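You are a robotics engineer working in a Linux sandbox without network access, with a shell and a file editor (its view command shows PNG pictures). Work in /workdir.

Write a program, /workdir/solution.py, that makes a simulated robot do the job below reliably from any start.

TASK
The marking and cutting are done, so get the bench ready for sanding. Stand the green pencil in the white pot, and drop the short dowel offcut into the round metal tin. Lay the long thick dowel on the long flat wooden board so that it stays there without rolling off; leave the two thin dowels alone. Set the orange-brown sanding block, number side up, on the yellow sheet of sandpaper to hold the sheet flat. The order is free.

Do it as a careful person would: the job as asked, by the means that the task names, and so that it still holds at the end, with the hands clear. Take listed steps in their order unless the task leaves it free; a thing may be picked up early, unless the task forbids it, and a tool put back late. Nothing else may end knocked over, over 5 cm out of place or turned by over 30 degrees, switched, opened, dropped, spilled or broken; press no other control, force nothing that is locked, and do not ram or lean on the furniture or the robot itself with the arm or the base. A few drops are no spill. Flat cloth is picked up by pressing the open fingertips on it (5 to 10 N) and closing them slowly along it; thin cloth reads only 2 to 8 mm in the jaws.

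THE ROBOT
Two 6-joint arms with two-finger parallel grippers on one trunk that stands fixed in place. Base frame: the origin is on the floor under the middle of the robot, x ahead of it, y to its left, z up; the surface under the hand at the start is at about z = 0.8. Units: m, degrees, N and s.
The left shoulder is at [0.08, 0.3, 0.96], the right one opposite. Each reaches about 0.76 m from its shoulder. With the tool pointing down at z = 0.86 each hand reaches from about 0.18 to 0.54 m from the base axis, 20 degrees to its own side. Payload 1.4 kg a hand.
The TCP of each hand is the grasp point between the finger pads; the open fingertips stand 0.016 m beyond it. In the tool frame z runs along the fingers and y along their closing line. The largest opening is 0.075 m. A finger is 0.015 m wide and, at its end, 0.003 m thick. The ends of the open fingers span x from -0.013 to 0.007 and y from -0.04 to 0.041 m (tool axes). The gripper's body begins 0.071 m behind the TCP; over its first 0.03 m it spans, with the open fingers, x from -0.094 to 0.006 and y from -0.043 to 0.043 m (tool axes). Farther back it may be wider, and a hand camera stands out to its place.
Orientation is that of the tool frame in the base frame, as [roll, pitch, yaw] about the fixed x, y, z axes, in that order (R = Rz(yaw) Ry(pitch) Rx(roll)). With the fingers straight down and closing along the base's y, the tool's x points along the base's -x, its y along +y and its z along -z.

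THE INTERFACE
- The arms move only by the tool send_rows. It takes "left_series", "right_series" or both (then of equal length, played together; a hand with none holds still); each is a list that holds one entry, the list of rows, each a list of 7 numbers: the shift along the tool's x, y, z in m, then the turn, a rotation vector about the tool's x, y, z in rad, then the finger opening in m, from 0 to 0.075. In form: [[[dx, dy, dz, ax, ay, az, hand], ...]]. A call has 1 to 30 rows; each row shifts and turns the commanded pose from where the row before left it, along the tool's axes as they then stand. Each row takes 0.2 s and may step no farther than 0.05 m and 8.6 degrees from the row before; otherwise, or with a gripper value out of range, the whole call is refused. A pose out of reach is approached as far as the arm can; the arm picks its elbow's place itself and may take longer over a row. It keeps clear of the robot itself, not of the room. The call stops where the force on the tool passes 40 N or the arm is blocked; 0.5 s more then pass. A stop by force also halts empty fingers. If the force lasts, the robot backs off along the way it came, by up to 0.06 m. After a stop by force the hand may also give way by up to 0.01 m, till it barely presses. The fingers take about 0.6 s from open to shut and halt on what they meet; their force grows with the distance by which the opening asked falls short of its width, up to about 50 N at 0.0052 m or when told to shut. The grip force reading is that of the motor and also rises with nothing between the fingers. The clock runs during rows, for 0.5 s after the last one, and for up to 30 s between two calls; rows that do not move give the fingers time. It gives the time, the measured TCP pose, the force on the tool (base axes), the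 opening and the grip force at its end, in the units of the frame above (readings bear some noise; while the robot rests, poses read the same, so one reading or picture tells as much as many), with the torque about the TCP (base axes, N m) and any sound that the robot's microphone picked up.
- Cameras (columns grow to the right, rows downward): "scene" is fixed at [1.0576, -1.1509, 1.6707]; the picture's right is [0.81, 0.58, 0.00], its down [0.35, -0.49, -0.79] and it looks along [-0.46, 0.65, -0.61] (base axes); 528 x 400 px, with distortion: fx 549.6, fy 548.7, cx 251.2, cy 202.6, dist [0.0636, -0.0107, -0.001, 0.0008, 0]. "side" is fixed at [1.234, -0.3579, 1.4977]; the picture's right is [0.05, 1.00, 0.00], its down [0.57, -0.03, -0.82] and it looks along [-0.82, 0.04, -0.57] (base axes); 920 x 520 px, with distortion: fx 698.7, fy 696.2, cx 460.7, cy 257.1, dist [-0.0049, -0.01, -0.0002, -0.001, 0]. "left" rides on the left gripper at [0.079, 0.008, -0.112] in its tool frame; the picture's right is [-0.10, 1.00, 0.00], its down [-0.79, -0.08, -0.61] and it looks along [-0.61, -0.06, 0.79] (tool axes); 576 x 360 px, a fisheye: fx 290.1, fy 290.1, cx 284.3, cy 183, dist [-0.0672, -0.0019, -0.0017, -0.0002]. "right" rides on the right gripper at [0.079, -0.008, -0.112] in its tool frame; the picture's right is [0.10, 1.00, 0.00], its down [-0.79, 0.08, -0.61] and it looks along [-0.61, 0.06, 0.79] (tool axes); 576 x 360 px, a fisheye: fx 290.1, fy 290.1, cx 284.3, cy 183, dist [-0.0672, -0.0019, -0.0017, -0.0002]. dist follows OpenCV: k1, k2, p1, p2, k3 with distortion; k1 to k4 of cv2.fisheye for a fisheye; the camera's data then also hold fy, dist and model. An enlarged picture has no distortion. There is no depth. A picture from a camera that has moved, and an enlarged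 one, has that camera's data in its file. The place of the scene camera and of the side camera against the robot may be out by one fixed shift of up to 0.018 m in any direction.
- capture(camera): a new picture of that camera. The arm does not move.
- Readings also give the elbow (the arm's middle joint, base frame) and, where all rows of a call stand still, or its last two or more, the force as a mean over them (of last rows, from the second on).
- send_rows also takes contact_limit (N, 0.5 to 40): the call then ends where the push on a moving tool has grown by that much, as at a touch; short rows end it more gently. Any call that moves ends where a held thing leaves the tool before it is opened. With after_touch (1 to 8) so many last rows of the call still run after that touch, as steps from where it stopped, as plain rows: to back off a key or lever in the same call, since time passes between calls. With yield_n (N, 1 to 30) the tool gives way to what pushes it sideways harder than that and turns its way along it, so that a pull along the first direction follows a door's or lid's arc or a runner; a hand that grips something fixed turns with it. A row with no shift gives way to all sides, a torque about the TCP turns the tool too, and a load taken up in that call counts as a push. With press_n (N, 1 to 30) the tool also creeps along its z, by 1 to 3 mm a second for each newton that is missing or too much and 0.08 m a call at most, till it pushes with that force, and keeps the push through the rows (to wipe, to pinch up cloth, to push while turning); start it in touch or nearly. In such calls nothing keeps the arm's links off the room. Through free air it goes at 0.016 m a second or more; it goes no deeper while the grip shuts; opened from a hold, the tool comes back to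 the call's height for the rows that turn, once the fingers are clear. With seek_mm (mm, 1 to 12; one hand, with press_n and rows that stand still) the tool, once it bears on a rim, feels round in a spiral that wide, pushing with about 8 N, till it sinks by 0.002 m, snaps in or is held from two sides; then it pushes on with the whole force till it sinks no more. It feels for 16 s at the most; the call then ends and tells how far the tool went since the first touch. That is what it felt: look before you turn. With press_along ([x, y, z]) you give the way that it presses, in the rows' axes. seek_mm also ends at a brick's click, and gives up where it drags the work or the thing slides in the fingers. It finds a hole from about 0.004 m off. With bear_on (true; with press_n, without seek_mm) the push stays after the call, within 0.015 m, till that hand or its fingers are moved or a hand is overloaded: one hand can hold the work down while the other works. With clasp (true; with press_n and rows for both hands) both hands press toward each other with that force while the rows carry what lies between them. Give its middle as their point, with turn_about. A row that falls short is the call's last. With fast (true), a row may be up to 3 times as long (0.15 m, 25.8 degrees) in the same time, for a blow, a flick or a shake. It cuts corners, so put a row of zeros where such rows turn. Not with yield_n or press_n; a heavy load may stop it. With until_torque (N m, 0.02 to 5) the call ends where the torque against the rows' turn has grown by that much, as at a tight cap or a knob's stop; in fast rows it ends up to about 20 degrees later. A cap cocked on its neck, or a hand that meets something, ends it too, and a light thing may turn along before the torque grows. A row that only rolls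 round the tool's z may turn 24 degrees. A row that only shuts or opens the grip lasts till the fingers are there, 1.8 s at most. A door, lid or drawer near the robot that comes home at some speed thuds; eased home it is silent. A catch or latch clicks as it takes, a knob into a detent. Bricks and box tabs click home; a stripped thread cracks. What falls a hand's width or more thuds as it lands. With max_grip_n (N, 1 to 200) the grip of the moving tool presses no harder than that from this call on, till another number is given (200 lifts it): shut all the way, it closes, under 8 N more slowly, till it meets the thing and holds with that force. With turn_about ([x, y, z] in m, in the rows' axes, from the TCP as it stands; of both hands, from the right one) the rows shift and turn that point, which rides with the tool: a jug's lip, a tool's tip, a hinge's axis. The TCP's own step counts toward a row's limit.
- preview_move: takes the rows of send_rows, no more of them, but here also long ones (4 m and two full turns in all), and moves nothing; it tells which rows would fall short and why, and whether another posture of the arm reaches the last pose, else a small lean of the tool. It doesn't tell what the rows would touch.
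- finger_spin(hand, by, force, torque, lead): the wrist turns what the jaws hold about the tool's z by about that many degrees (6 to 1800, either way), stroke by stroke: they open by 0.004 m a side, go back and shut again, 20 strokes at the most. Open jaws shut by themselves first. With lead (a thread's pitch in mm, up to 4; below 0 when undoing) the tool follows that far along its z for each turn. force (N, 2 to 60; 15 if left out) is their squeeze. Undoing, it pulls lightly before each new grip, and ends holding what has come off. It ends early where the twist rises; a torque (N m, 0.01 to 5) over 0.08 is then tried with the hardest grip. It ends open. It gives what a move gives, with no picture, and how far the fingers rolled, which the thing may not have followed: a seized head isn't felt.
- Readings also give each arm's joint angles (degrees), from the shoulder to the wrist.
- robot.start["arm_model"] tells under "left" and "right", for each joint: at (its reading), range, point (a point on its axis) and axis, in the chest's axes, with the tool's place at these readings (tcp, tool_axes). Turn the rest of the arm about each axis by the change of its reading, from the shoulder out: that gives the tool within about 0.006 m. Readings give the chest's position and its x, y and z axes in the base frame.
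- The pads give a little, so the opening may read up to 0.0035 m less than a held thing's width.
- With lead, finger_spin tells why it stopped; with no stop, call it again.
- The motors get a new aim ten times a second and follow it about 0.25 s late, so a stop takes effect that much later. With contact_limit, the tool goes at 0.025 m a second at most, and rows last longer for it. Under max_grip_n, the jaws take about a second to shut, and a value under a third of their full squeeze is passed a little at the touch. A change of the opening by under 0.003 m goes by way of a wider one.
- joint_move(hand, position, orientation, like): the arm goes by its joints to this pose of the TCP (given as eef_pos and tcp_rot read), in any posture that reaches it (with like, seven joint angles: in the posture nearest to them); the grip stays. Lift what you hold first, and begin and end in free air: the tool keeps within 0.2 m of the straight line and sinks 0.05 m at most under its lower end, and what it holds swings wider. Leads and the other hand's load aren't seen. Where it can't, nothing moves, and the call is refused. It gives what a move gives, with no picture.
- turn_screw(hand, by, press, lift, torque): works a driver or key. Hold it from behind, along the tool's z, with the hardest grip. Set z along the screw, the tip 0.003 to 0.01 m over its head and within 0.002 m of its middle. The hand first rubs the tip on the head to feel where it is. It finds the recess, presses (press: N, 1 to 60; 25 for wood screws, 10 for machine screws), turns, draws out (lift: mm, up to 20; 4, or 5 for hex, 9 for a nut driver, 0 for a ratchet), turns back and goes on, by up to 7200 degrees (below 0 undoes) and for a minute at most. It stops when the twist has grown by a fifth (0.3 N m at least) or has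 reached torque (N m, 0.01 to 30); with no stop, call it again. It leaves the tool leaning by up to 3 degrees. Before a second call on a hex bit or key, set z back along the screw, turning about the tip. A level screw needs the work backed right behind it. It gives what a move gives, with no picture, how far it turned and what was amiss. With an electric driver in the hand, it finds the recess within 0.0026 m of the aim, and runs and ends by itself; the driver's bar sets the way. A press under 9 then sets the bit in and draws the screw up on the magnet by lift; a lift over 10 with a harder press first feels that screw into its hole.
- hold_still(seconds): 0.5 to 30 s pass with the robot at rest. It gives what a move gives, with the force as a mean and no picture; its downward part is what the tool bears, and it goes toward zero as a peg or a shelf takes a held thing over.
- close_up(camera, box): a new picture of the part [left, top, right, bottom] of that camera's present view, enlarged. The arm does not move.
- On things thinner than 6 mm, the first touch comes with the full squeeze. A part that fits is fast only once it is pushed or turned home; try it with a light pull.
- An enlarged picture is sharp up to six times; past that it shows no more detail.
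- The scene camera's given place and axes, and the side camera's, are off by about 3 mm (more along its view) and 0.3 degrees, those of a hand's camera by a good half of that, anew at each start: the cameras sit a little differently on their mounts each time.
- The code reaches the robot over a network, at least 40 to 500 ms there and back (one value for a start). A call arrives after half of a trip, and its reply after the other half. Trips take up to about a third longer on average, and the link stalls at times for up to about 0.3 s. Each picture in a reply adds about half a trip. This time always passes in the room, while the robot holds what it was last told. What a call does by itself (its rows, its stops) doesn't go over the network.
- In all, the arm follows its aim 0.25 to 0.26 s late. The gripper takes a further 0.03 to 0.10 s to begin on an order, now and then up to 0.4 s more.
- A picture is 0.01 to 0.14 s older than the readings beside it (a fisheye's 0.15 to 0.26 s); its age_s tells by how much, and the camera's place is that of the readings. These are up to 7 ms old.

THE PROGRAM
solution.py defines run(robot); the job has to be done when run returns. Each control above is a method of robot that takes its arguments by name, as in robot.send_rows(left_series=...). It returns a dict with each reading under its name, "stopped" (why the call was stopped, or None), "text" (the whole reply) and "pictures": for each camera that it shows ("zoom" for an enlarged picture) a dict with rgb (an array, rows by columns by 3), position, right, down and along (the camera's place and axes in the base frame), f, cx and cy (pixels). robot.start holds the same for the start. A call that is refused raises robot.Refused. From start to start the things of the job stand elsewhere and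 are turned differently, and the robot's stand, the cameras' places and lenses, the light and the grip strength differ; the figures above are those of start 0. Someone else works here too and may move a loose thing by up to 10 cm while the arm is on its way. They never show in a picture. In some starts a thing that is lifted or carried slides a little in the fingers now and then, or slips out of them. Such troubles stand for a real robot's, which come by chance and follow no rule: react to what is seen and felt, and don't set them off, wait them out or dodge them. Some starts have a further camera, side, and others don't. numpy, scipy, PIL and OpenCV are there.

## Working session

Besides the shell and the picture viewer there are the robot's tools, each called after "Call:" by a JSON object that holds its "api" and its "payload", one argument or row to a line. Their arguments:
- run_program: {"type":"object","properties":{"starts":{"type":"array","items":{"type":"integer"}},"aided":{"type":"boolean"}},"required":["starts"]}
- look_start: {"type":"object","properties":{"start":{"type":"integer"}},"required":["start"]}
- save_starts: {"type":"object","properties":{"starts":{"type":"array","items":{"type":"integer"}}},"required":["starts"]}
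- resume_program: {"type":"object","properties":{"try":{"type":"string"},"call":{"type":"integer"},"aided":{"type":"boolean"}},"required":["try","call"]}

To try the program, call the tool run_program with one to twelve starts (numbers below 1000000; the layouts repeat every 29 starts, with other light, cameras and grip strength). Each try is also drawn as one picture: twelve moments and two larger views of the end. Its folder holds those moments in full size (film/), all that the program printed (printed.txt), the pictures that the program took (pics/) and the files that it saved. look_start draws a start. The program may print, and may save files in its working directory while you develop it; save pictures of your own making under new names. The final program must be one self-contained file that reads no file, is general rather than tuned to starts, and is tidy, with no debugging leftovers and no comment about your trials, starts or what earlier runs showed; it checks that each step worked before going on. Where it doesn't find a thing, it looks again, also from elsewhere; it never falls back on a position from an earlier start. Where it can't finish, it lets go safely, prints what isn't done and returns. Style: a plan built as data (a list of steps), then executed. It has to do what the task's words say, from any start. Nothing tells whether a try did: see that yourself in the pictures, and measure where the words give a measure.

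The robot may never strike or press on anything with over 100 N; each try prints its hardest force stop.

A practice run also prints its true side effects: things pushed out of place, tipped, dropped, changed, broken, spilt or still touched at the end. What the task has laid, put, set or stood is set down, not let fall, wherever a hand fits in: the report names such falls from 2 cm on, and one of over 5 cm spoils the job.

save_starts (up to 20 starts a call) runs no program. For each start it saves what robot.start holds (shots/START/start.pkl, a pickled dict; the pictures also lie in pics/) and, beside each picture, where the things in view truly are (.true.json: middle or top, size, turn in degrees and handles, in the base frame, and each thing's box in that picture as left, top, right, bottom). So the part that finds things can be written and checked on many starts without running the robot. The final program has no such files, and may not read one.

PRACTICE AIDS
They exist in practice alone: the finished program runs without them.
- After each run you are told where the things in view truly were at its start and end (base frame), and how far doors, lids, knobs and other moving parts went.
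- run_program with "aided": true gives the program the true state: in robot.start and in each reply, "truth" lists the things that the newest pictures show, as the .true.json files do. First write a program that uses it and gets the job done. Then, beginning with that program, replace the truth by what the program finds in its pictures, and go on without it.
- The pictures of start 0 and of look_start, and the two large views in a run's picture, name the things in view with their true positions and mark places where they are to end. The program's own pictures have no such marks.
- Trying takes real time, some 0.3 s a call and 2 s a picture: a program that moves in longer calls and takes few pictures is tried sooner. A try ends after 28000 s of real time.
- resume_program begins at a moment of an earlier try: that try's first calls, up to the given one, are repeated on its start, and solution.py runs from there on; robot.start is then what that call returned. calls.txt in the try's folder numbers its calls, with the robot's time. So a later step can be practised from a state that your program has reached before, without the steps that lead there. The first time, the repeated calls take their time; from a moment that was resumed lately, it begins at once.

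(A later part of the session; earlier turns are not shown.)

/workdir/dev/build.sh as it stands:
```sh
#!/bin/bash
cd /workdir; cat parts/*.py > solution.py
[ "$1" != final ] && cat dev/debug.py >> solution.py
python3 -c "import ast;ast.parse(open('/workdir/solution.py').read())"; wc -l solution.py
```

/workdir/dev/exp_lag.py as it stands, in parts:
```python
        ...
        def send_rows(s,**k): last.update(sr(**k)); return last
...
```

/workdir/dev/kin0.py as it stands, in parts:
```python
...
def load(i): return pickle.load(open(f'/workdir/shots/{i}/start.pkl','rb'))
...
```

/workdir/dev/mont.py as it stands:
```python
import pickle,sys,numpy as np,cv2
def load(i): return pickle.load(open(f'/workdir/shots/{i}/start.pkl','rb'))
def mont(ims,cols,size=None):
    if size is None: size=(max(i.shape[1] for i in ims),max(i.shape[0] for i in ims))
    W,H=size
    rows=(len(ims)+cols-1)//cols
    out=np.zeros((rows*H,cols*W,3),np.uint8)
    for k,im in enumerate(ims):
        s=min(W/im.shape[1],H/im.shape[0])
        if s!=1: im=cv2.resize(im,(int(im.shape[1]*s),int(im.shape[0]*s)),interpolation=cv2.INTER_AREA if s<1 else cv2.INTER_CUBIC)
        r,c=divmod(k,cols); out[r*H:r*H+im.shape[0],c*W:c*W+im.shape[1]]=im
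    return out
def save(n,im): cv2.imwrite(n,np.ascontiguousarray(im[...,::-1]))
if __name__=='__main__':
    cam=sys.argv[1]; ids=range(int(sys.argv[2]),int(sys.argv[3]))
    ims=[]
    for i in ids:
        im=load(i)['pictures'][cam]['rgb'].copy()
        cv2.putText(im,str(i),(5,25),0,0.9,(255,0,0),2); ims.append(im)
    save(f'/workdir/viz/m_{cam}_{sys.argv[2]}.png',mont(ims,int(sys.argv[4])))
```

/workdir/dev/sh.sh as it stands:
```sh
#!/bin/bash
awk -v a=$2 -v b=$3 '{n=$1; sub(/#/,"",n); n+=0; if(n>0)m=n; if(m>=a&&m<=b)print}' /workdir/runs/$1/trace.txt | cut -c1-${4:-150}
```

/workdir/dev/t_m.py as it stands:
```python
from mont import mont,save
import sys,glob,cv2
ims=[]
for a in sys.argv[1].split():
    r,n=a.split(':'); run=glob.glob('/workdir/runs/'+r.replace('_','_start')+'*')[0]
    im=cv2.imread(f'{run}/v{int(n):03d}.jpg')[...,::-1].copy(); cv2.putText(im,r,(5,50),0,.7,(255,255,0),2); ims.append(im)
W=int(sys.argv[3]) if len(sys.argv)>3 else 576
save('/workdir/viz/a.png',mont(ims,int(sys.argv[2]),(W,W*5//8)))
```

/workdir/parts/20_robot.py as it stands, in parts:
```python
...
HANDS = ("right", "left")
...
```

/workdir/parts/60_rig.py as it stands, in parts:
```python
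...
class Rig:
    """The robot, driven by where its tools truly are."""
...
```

```bash
cd /workdir/dev && export OPENBLAS_NUM_THREADS=1 && cat t_log.py; ./sh.sh 023_start240 88 104 190; python3 - <<'E'
from lib import *
L=pickle.load(open('/workdir/runs/023_start240/log.pkl','rb'))
n=0
for e in L:
    if e[0] in('look','start'): continue
    n+=1
    if 98<=n<=121:
        for t in e[2].get('truth',[]):
            if t['name']=='coarse sanding block': print(n,e[0],{k:v for k,v in t.items() if k not in('name','box')}, e[2].get('left_eef_pos'), e[2].get('left_width'))
E
python3 t_m.py "023_240:104 023_240:108 023_240:110 023_240:113 023_238:89 023_238:90 023_238:103 023_238:104" 4 480
```

```text
from lib import *
run,a,b,name=sys.argv[1],int(sys.argv[2]),int(sys.argv[3]),sys.argv[4]; h=sys.argv[5] if len(sys.argv)>5 else 'right'
L=[e for e in pickle.load(open(glob.glob('/workdir/runs/'+run+'*')[0]+'/log.pkl','rb')) if e[0]!='look']
for n in range(a,b+1):
    k,arg,r=L[n]; o=f'#{n} {k} '
    if k=='send_rows': S=arg.get(h+'_series'); o+=f"rows {S and len(S[0])} open {S and round(S[0][-1][6]*1e3)} "
    if h+'_width' in r: o+=f"t{r['t']:.1f} p{np.array(r[h+'_eef_pos'])*1e3} w{r[h+'_width']*1e3:.1f} g{r[h+'_grasp_force']} F{np.array(r[h+'_force'])} {r.get('heard','')}"
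    for t in r.get('truth',[]):
        if NAMES.get(t['name']) in name.split(','): o+=f" | {t['centre']} yaw {t.get('yaw')} tilt {t.get('tilt')} {t.get('foot_top_z')}"
    print(o)
#88 t209 scene 1.2s 999-99999-- moved [] 
#89 jaws 75 -> 75.0 grip 0.0 moved [ 0.  0. -0.]
#90 travel left to [576.7 143.1 935. ] err [ 1.   1.4 -0.1]
#91 t219 left 0.8s 999--669--- moved [] 
#92 settle x1 to [576.8 143.2 883. ] err [-1.5 -1.2  0.9] first [-1.5 -1.2  0.9] lead [-1.1 -1.8 -6.6] F [-2.9  0.3  1.6]
#93 t224 left 0.9s 996--339--- moved ['block'] block[-1.3 -5.2 -0.1] {'tin', 'block'}
#94 t224 scene 0.7s 999-99999-- moved [] 
#95 settle x1 to [578.2 135.3 860.9] err [ 1.  -0.1 -0.7] first [ 1.  -0.1 -0.7] lead [-2.4 -1.  -6.5] F [1.3 1.2 0.6]
#96 t229 left 1.6s 875--469--- moved ['block'] 
#98 settle x2 to [580.2 129.9 848.3] err [ 1.4 -0.2  0.1] first [-1.9 -0.  -0.7] lead [-1.3 -0.8 -3.3] F [3.5 0.8 0.7]
#99 settle x1 to [581.3 124.4 832.5] err [-0.2 -0.2  1.3] first [-0.2 -0.2  1.3] lead [-2.4 -0.5 -8.9] F [-0.2  1.2  2.2]
#100 settle x1 to [582.2 120.  819.8] err [0.2 0.4 0.3] first [0.2 0.4 0.3] lead [-2.8 -0.9 -9.2] F [-2.4  0.4  1.2]
#101 jaws 0 -> 62.8 grip 51.8 moved [-0.4 -0.7 -0.4]
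#104 t244 left 1.4s 965--39---- moved ['block'] | block in hand [-1.   0.9  9.7] ax -48 w 62.8 {'tin'}
98 send_rows {'centre': [0.582, 0.129, 0.816], 'size': [0.12, 0.064, 0.032], 'yaw': 102.0, 'tilt': 0, 'foot_top_z': [0.8, 0.832]} [0.5771, 0.142, 0.8516] 0.075
99 send_rows {'centre': [0.582, 0.129, 0.816], 'size': [0.12, 0.064, 0.032], 'yaw': 102.0, 'tilt': 0, 'foot_top_z': [0.8, 0.832]} [0.5766, 0.1364, 0.837] 0.075
100 send_rows {'centre': [0.582, 0.129, 0.816], 'size': [0.12, 0.064, 0.032], 'yaw': 102.0, 'tilt': 0, 'foot_top_z': [0.8, 0.832]} [0.5779, 0.1325, 0.8234] 0.075
101 send_rows {'centre': [0.582, 0.129, 0.816], 'size': [0.12, 0.064, 0.032], 'yaw': 102.0, 'tilt': 0, 'foot_top_z': [0.8, 0.832]} [0.5775, 0.1318, 0.823] 0.0628
102 send_rows {'centre': [0.582, 0.129, 0.816], 'size': [0.12, 0.064, 0.032], 'yaw': 102.0, 'tilt': 0, 'foot_top_z': [0.8, 0.832]} [0.5775, 0.132, 0.824] 0.0628
103 send_rows {'centre': [0.575, 0.139, 0.847], 'size': [0.12, 0.064, 0.032], 'yaw': 102.0, 'tilt': 1, 'foot_top_z': [0.83, 0.865]} [0.5717, 0.1458, 0.8559] 0.0628
104 capture {'centre': [0.575, 0.139, 0.847], 'size': [0.12, 0.064, 0.032], 'yaw': 102.0, 'tilt': 1, 'foot_top_z': [0.83, 0.865]} None None
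105 send_rows {'centre': [0.568, -0.104, 0.853], 'size': [0.12, 0.064, 0.032], 'yaw': 169.0, 'tilt': 1, 'foot_top_z': [0.836, 0.87]} [0.5561, -0.1134, 0.8704] 0.0628
106 send_rows {'centre': [0.568, -0.105, 0.853], 'size': [0.12, 0.064, 0.032], 'yaw': 169.0, 'tilt': 1, 'foot_top_z': [0.836, 0.87]} [0.5564, -0.114, 0.8705] 0.0628
107 capture {'centre': [0.568, -0.105, 0.853], 'size': [0.12, 0.064, 0.032], 'yaw': 169.0, 'tilt': 1, 'foot_top_z': [0.836, 0.87]} None None
108 capture {'centre': [0.568, -0.105, 0.853], 'size': [0.12, 0.064, 0.032], 'yaw': 169.0, 'tilt': 1, 'foot_top_z': [0.836, 0.87]} None None
109 capture {'centre': [0.568, -0.105, 0.853], 'size': [0.12, 0.064, 0.032], 'yaw': 169.0, 'tilt': 1, 'foot_top_z': [0.836, 0.87]} None None
110 capture {'centre': [0.568, -0.106, 0.853], 'size': [0.12, 0.064, 0.032], 'yaw': 169.0, 'tilt': 1, 'foot_top_z': [0.836, 0.87]} None None
111 send_rows {'centre': [0.569, -0.108, 0.852], 'size': [0.12, 0.064, 0.032], 'yaw': 170.0, 'tilt': 1, 'foot_top_z': [0.835, 0.868]} [0.557, -0.1169, 0.869] 0.0628
112 send_rows {'centre': [0.571, -0.11, 0.839], 'size': [0.12, 0.064, 0.032], 'yaw': 170.0, 'tilt': 1, 'foot_top_z': [0.822, 0.855]} [0.5596, -0.119, 0.8557] 0.0628
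113 capture {'centre': [0.571, -0.11, 0.839], 'size': [0.12, 0.064, 0.032], 'yaw': 170.0, 'tilt': 1, 'foot_top_z': [0.822, 0.855]} None None
114 send_rows {'centre': [0.571, -0.11, 0.819], 'size': [0.12, 0.064, 0.032], 'yaw': 170.0, 'tilt': 1, 'foot_top_z': [0.803, 0.836]} [0.5598, -0.1195, 0.8365] 0.0628
115 send_rows {'centre': [0.57, -0.109, 0.82], 'size': [0.12, 0.064, 0.032], 'yaw': 170.0, 'tilt': 1, 'foot_top_z': [0.802, 0.837]} [0.5585, -0.1183, 0.8372] 0.0628
116 send_rows {'centre': [0.571, -0.11, 0.821], 'size': [0.12, 0.064, 0.032], 'yaw': 170.0, 'tilt': 1, 'foot_top_z': [0.804, 0.838]} [0.5596, -0.1195, 0.8384] 0.0634
117 send_rows {'centre': [0.57, -0.111, 0.816], 'size': [0.12, 0.064, 0.032], 'yaw': 170.0, 'tilt': 0, 'foot_top_z': [0.8, 0.832]} [0.5613, -0.1194, 0.8417] 0.0703
118 send_rows {'centre': [0.57, -0.111, 0.816], 'size': [0.12, 0.064, 0.032], 'yaw': 170.0, 'tilt': 0, 'foot_top_z': [0.8, 0.832]} [0.5608, -0.1199, 0.8385] 0.075
119 send_rows {'centre': [0.57, -0.111, 0.816], 'size': [0.12, 0.064, 0.032], 'yaw': 170.0, 'tilt': 0, 'foot_top_z': [0.8, 0.832]} [0.5328, -0.1143, 0.905] 0.075
120 capture {'centre': [0.57, -0.111, 0.816], 'size': [0.12, 0.064, 0.032], 'yaw': 170.0, 'tilt': 0, 'foot_top_z': [0.8, 0.832]} None None
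121 send_rows {'centre': [0.57, -0.111, 0.816], 'size': [0.12, 0.064, 0.032], 'yaw': 170.0, 'tilt': 0, 'foot_top_z': [0.8, 0.832]} [0.3173, 0.2992, 1.0609] 0.075
```

View /workdir/viz/a.png

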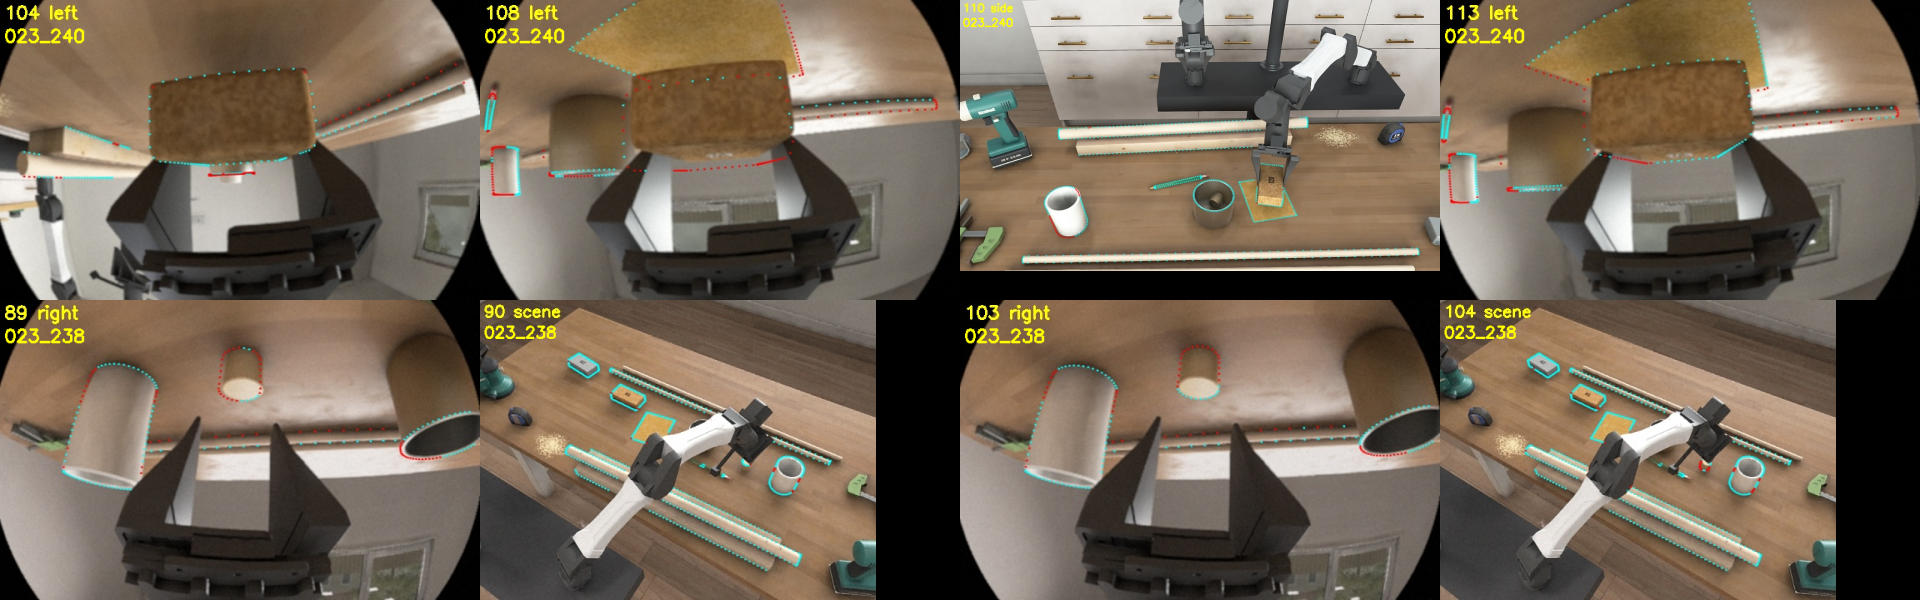

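```bash
cd /workdir/dev && export OPENBLAS_NUM_THREADS=1 && ls ../runs/023_start240 | grep -v "^v[0-9]"; grep -rl "let fall" ../runs/*/*.txt 2>/dev/null | head; sed -n 112,120p ../runs/023_start240/calls.txt | cut -c1-200; python3 - <<'E'
from lib import *
for d in sorted(glob.glob('/workdir/runs/02[23]*/log.pkl')):
    L=[e for e in pickle.load(open(d,'rb')) if e[0]!='look']
    Z=[]
    for n,e in enumerate(L):
        z=[t['centre'][2] for t in e[2].get('truth',[]) if t['name']=='coarse sanding block']
        Z.append(z[0] if z else np.nan)
        if e[0]=='send_rows' and e[1].get('max_grip_n')==8 and any(abs(e[2][h+'_width']-.063)<.002 and h+'_series' in e[1] for h in HANDS):
            print(d.split('/')[3],n,[round((z-.816)*1e3) if z==z else None for z in Z[-8:]],[h for h in HANDS if h+'_series' in e[1]])
E
```

```text
calls.txt
film
film.png
log.pkl
pics
printed.txt
solution.py
trace.txt
112 265.4 s send_rows
113 265.9 s capture
114 269.8 s send_rows
115 271.3 s send_rows
116 273.2 s send_rows
117 275.9 s send_rows
118 278.1 s send_rows
119 281.1 s send_rows
120 281.6 s capture
022_start215 149 [35, 35, 35, 20, 20, 2, 1, 1] ['right']
022_start220 124 [41, 38, 18, 18, 6, 5, 5, 4] ['left']
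022_start221 292 [42, 42, 47, 20, 20, 5, 4, 3] ['right']
022_start222 146 [36, 38, 21, 21, 21, 4, 2, 2] ['right']
022_start227 142 [59, 59, 62, 33, 33, 20, 20, 21] ['right']
022_start228 117 [38, 38, 36, 14, 14, 2, 1, 0] ['left']
022_start229 116 [41, 41, 41, 20, 20, 5, 4, 4] ['right']
022_start230 197 [40, 40, 39, 23, 23, 5, 2, 2] ['right']
022_start231 113 [39, 39, 40, 23, 23, 5, 4, 4] ['right']
022_start232 115 [40, 40, 41, 21, 21, 5, 5, 4] ['right']
022_start233 116 [38, 38, 39, 22, 22, 5, 4, 3] ['right']
022_start234 120 [37, 31, 18, 17, 8, 3, 2, 2] ['left']
023_start221 118 [41, 41, 42, 24, 24, 6, 4, 4] ['right']
023_start222 116 [39, 39, 43, 16, 16, 2, 1, 1] ['right']
023_start228 120 [40, 37, 19, 19, 5, 1, 1, 1] ['left']
023_start230 116 [40, 40, 41, 22, 22, 5, 3, 2] ['right']
023_start235 118 [45, 45, 46, 22, 22, 6, 6, 5] ['right']
023_start236 112 [42, 42, 38, 25, 25, 3, 2, 2] ['left']
023_start237 169 [37, 37, 36, 19, 18, 5, 1, 0] ['left']
023_start238 188 [37, 42, 17, 17, 3, 3, 3, 3] ['right']
023_start239 115 [42, 42, 43, 22, 22, 4, 4, 4] ['right']
023_start240 116 [37, 37, 36, 23, 23, 3, 4, 5] ['left']
023_start241 123 [43, 43, 42, 23, 23, 6, 6, 5] ['right']
023_start242 115 [39, 40, 41, 21, 21, 6, 5, 3] ['right']
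```

```bash
cd /workdir && cat > solution.py <<'E'
import numpy as np
def run(robot):
    def st(r,l):
        print(l,r.get('t'),r.get('left_eef_pos'),r.get('left_width'),r.get('left_grasp_force'),[(t['centre'],t['tilt']) for t in r.get('truth',[]) if t['name']=='coarse sanding block'])
    st(robot.start,'start')
    z=[0]*6
    st(robot.send_rows(left_series=[[z+[0.0]]*4],max_grip_n=8),'light')
    for k in range(4): st(robot.send_rows(left_series=[[z+[0.070]]],max_grip_n=8),'open')
    st(robot.send_rows(left_series=[[z+[0.075]]*5],max_grip_n=200),'wide')
    st(robot.send_rows(left_series=[[[0,0,-.02,0,0,0,.075]]*4]),'away')
E
```

```text
(no output)
```

Call:
{"api": "resume_program", "payload": {
  "try": "023_start240",
  "call": 115,
  "aided": true
}}

```text
start 240: the program ran to its end; ended at 283 s after 7 calls; force stops 0; side effects: none; picture: runs/024_start240/film.png
truly, at the start (base frame, m): pencil middle [0.51, -0.346, 0.804], turned -74.0 degrees; pen pot middle [0.648, -0.613, 0.85], turned 61.0 degrees; dowel end middle [0.661, -0.405, 0.815], turned 97.0 degrees; scrap tin middle [0.616, -0.257, 0.835], turned -21.0 degrees; thick four-spot dowel middle [0.45, -0.33, 0.816], turned 90.0 degrees; backer board top top [0.331, -0.332, 0.838], turned 93.0 degrees; coarse sanding block middle [0.582, 0.129, 0.816], turned 102.0 degrees; sandpaper sheet middle [0.57, -0.11, 0.8], its own corners [[0.649, -0.154, 0.8], [0.629, -0.041, 0.8], [0.491, -0.065, 0.8], [0.511, -0.179, 0.8]], 100% lying open; tape measure middle [0.34, 0.32, 0.833], turned 110.0 degrees; sander switch middle [0.451, 0.507, 0.887], slid to 0.0 (shut 0.0, open 0.016); palm sander middle [0.415, 0.524, 0.867], turned 164.0 degrees; battery pack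 middle [0.339, 0.568, 0.885], turned 162.0 degrees; cordless drill middle [0.399, -0.858, 0.936], turned -62.0 degrees; battery pack middle [0.398, -0.856, 0.823], turned -62.0 degrees; fine sanding block middle [0.7, 0.33, 0.816], turned 82.0 degrees; drill direction switch middle [0.401, -0.85, 0.962], slid to 0.006 (shut -0.006, open 0.006)
truly, at the end (base frame, m): pencil middle [0.51, -0.346, 0.804], turned -74.0 degrees; pen pot middle [0.648, -0.613, 0.85], turned 61.0 degrees; dowel end middle [0.592, -0.247, 0.82], turned 59.0 degrees; scrap tin middle [0.616, -0.257, 0.835], turned -21.0 degrees; thick four-spot dowel middle [0.332, -0.332, 0.854], turned 93.0 degrees; backer board top top [0.331, -0.332, 0.838], turned 93.0 degrees; coarse sanding block middle [0.57, -0.11, 0.816], turned 170.0 degrees; sandpaper sheet middle [0.567, -0.107, 0.8], its own corners [[0.645, -0.153, 0.8], [0.627, -0.04, 0.8], [0.489, -0.061, 0.8], [0.507, -0.175, 0.8]], 100% lying open; backer board middle [0.331, -0.332, 0.819], turned 93.0 degrees; thin dowel middle [0.747, -0.24, 0.808], turned 90.0 degrees; thin dowel middle [0.786, -0.27, 0.808], turned 90.0 degrees; tape measure middle [0.34, 0.32, 0.833], turned 110.0 degrees
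truly, parts that move: sander switch slides from 0 (shut) to 16 (open) mm: 0 at the start, 0 to 0 on the way, 0 at the end; drill direction switch slides from -6 (shut) to 6 (open) mm: 6 at the start, 6 to 6 on the way, 6 at the end; drill trigger slides from 0 (shut) to 10 (open) mm: -0 at the start, -0 to -0 on the way, -0 at the end
start 271.3 [0.5585, -0.1183, 0.8371] 0.0628 51.3 [([0.57, -0.109, 0.82], 1)]
light 273.2 [0.5594, -0.1195, 0.8382] 0.0634 10.9 [([0.571, -0.11, 0.821], 1)]
open 274.5 [0.5611, -0.1195, 0.8418] 0.0703 0.1 [([0.57, -0.111, 0.816], 0)]
open 275.8 [0.5611, -0.1195, 0.8418] 0.0703 0.0 [([0.57, -0.111, 0.816], 0)]
open 277.1 [0.5612, -0.1196, 0.8418] 0.0703 0.0 [([0.57, -0.111, 0.816], 0)]
open 278.3 [0.5612, -0.1196, 0.8418] 0.0703 0.0 [([0.57, -0.111, 0.816], 0)]
wide 280.4 [0.5616, -0.1204, 0.8418] 0.075 0.0 [([0.57, -0.111, 0.816], 0)]
away 282.3 [0.4994, -0.1031, 0.88] 0.075 0.1 [([0.57, -0.11, 0.816], 0)]
```

```bash
cd /workdir && export OPENBLAS_NUM_THREADS=1 && cat dev/fp.txt | tail -12; pgrep -fa t_fp; python3 - <<'E'
import pickle
L=[e for e in pickle.load(open('/workdir/runs/023_start240/log.pkl','rb')) if e[0]!='look']
calls=[(e[0],e[1]) for e in L[114:120]]
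open('/workdir/solution.py','w').write(f'''CALLS={calls!r}
def run(robot):
    for n,k in CALLS:
        r=getattr(robot,n)(**k)
        print(r.get('t'),r.get('left_eef_pos'),r.get('left_width'),[(t['centre'],t['tilt']) for t in r.get('truth',[]) if t['name']=='coarse sanding block'])
''')
E
```

```text
019_start223  {'tin': (0, 68), 'pot': (0, 137)} recal tried 10
019_start224  {'tin': (0, 64), 'pot': (0, 125)} recal tried 5
019_start225  {'tin': (0, 62), 'pot': (0, 124)} recal tried 7
019_start226  {'tin': (0, 60), 'pot': (0, 142)} recal tried 13
022_start215 [RECAL #131 0.63>0.82 d4]  {'tin': (0, 85), 'pot': (0, 170)} recal tried 8
022_start220  {'tin': (0, 64), 'pot': (0, 147)} recal tried 12
022_start221 [RECAL #274 0.58>0.74 d7]  {'tin': (540, 145), 'pot': (0, 313)} recal tried 21
022_start222 [RECAL #15 0.52>0.87 d16] [RECAL #17 0.42>0.84 d14] [RECAL #22 0.32>0.78 d14] [RECAL #25 0.35>0.92 d13] [RECAL #28 0.37>0.90 d13] [RECAL #41 0.46>0.91 d15] [RECAL #44 0.42>0.91 d14] [RECAL #47 0.43>0.90 d14] [RECAL #60 0.46>0.90 d16] [RECAL #63 0.47>0.92 d15] [RECAL #66 0.44>0.90 d14] [RECAL #78 0.29>0.84 d11] [RECAL #104 0.47>0.82 d7] [RECAL #119 0.59>0.75 d10] [RECAL #125 0.56>0.72 d3]  {'tin': (0, 85), 'pot': (0, 166)} recal tried 28
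022_start227  {'tin': (32, 84), 'pot': (0, 162)} recal tried 11
022_start228  {'tin': (0, 65), 'pot': (0, 183)} recal tried 9
022_start229 [RECAL #87 0.25>0.89 d14]  {'tin': (0, 66), 'pot': (0, 127)} recal tried 12
022_start230  {'tin': (0, 142), 'pot': (0, 219)} recal tried 44
```

Call:
{"api": "resume_program", "payload": {
  "try": "023_start240",
  "call": 113,
  "aided": true
}}

```text
start 240: the program ran to its end; ended at 280 s after 6 calls; force stops 0; side effects: none; picture: runs/025_start240/film.png
truly, at the start (base frame, m): pencil middle [0.51, -0.346, 0.804], turned -74.0 degrees; pen pot middle [0.648, -0.613, 0.85], turned 61.0 degrees; dowel end middle [0.661, -0.405, 0.815], turned 97.0 degrees; scrap tin middle [0.616, -0.257, 0.835], turned -21.0 degrees; thick four-spot dowel middle [0.45, -0.33, 0.816], turned 90.0 degrees; backer board top top [0.331, -0.332, 0.838], turned 93.0 degrees; coarse sanding block middle [0.582, 0.129, 0.816], turned 102.0 degrees; sandpaper sheet middle [0.57, -0.11, 0.8], its own corners [[0.649, -0.154, 0.8], [0.629, -0.041, 0.8], [0.491, -0.065, 0.8], [0.511, -0.179, 0.8]], 100% lying open; tape measure middle [0.34, 0.32, 0.833], turned 110.0 degrees; sander switch middle [0.451, 0.507, 0.887], slid to 0.0 (shut 0.0, open 0.016); palm sander middle [0.415, 0.524, 0.867], turned 164.0 degrees; battery pack middle [0.339, 0.568, 0.885], turned 162.0 degrees; cordless drill middle [0.399, -0.858, 0.936], turned -62.0 degrees; battery pack middle [0.398, -0.856, 0.823], turned -62.0 degrees; fine sanding block middle [0.7, 0.33, 0.816], turned 82.0 degrees; drill direction switch middle [0.401, -0.85, 0.962], slid to 0.006 (shut -0.006, open 0.006)
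truly, at the end (base frame, m): pencil middle [0.51, -0.346, 0.804], turned -74.0 degrees; pen pot middle [0.648, -0.613, 0.85], turned 61.0 degrees; dowel end middle [0.592, -0.247, 0.82], turned 59.0 degrees; scrap tin middle [0.616, -0.257, 0.835], turned -21.0 degrees; thick four-spot dowel middle [0.332, -0.332, 0.854], turned 93.0 degrees; backer board top top [0.331, -0.332, 0.838], turned 93.0 degrees; coarse sanding block middle [0.571, -0.11, 0.816], turned 170.0 degrees; sandpaper sheet middle [0.57, -0.11, 0.8], its own corners [[0.649, -0.155, 0.8], [0.629, -0.041, 0.8], [0.491, -0.066, 0.8], [0.511, -0.179, 0.8]], 100% lying open; backer board middle [0.331, -0.332, 0.819], turned 93.0 degrees; thin dowel middle [0.747, -0.24, 0.808], turned 90.0 degrees; thin dowel middle [0.786, -0.27, 0.808], turned 90.0 degrees
truly, parts that move: sander switch slides from 0 (shut) to 16 (open) mm: 0 at the start, 0 to 0 on the way, 0 at the end; drill direction switch slides from -6 (shut) to 6 (open) mm: 6 at the start, 6 to 6 on the way, 6 at the end; drill trigger slides from 0 (shut) to 10 (open) mm: -0 at the start, -0 to -0 on the way, -0 at the end
268.4 [0.5602, -0.1194, 0.8375] 0.0628 [([0.572, -0.111, 0.82], 1)]
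269.9 [0.5589, -0.1188, 0.8378] 0.0628 [([0.571, -0.11, 0.82], 1)]
271.7 [0.5592, -0.119, 0.8381] 0.0634 [([0.571, -0.11, 0.821], 1)]
274.5 [0.5603, -0.12, 0.839] 0.0703 [([0.571, -0.11, 0.816], 0)]
276.5 [0.5607, -0.12, 0.8389] 0.075 [([0.571, -0.11, 0.816], 0)]
279.5 [0.533, -0.1143, 0.9018] 0.075 [([0.571, -0.11, 0.816], 0)]
```

```bash
cd /workdir && export OPENBLAS_NUM_THREADS=1 && python3 - <<'E'
import pickle,glob
c={}
for d in sorted(glob.glob('/workdir/shots/*/start.pkl')):
    s=pickle.load(open(d,'rb')); c.setdefault(tuple(sorted(s['pictures'])),[]).append(d.split('/')[3])
print({k:len(v) for k,v in c.items()})
E
dev/build.sh && cat >> solution.py <<'E'
_init=Rig.__init__
def _noside(s,robot): _init(s,robot); s.fixed_cameras=['scene']
Rig.__init__=_noside
E
```

```text
{('left', 'right', 'scene', 'side'): 40}
1822 solution.py
```

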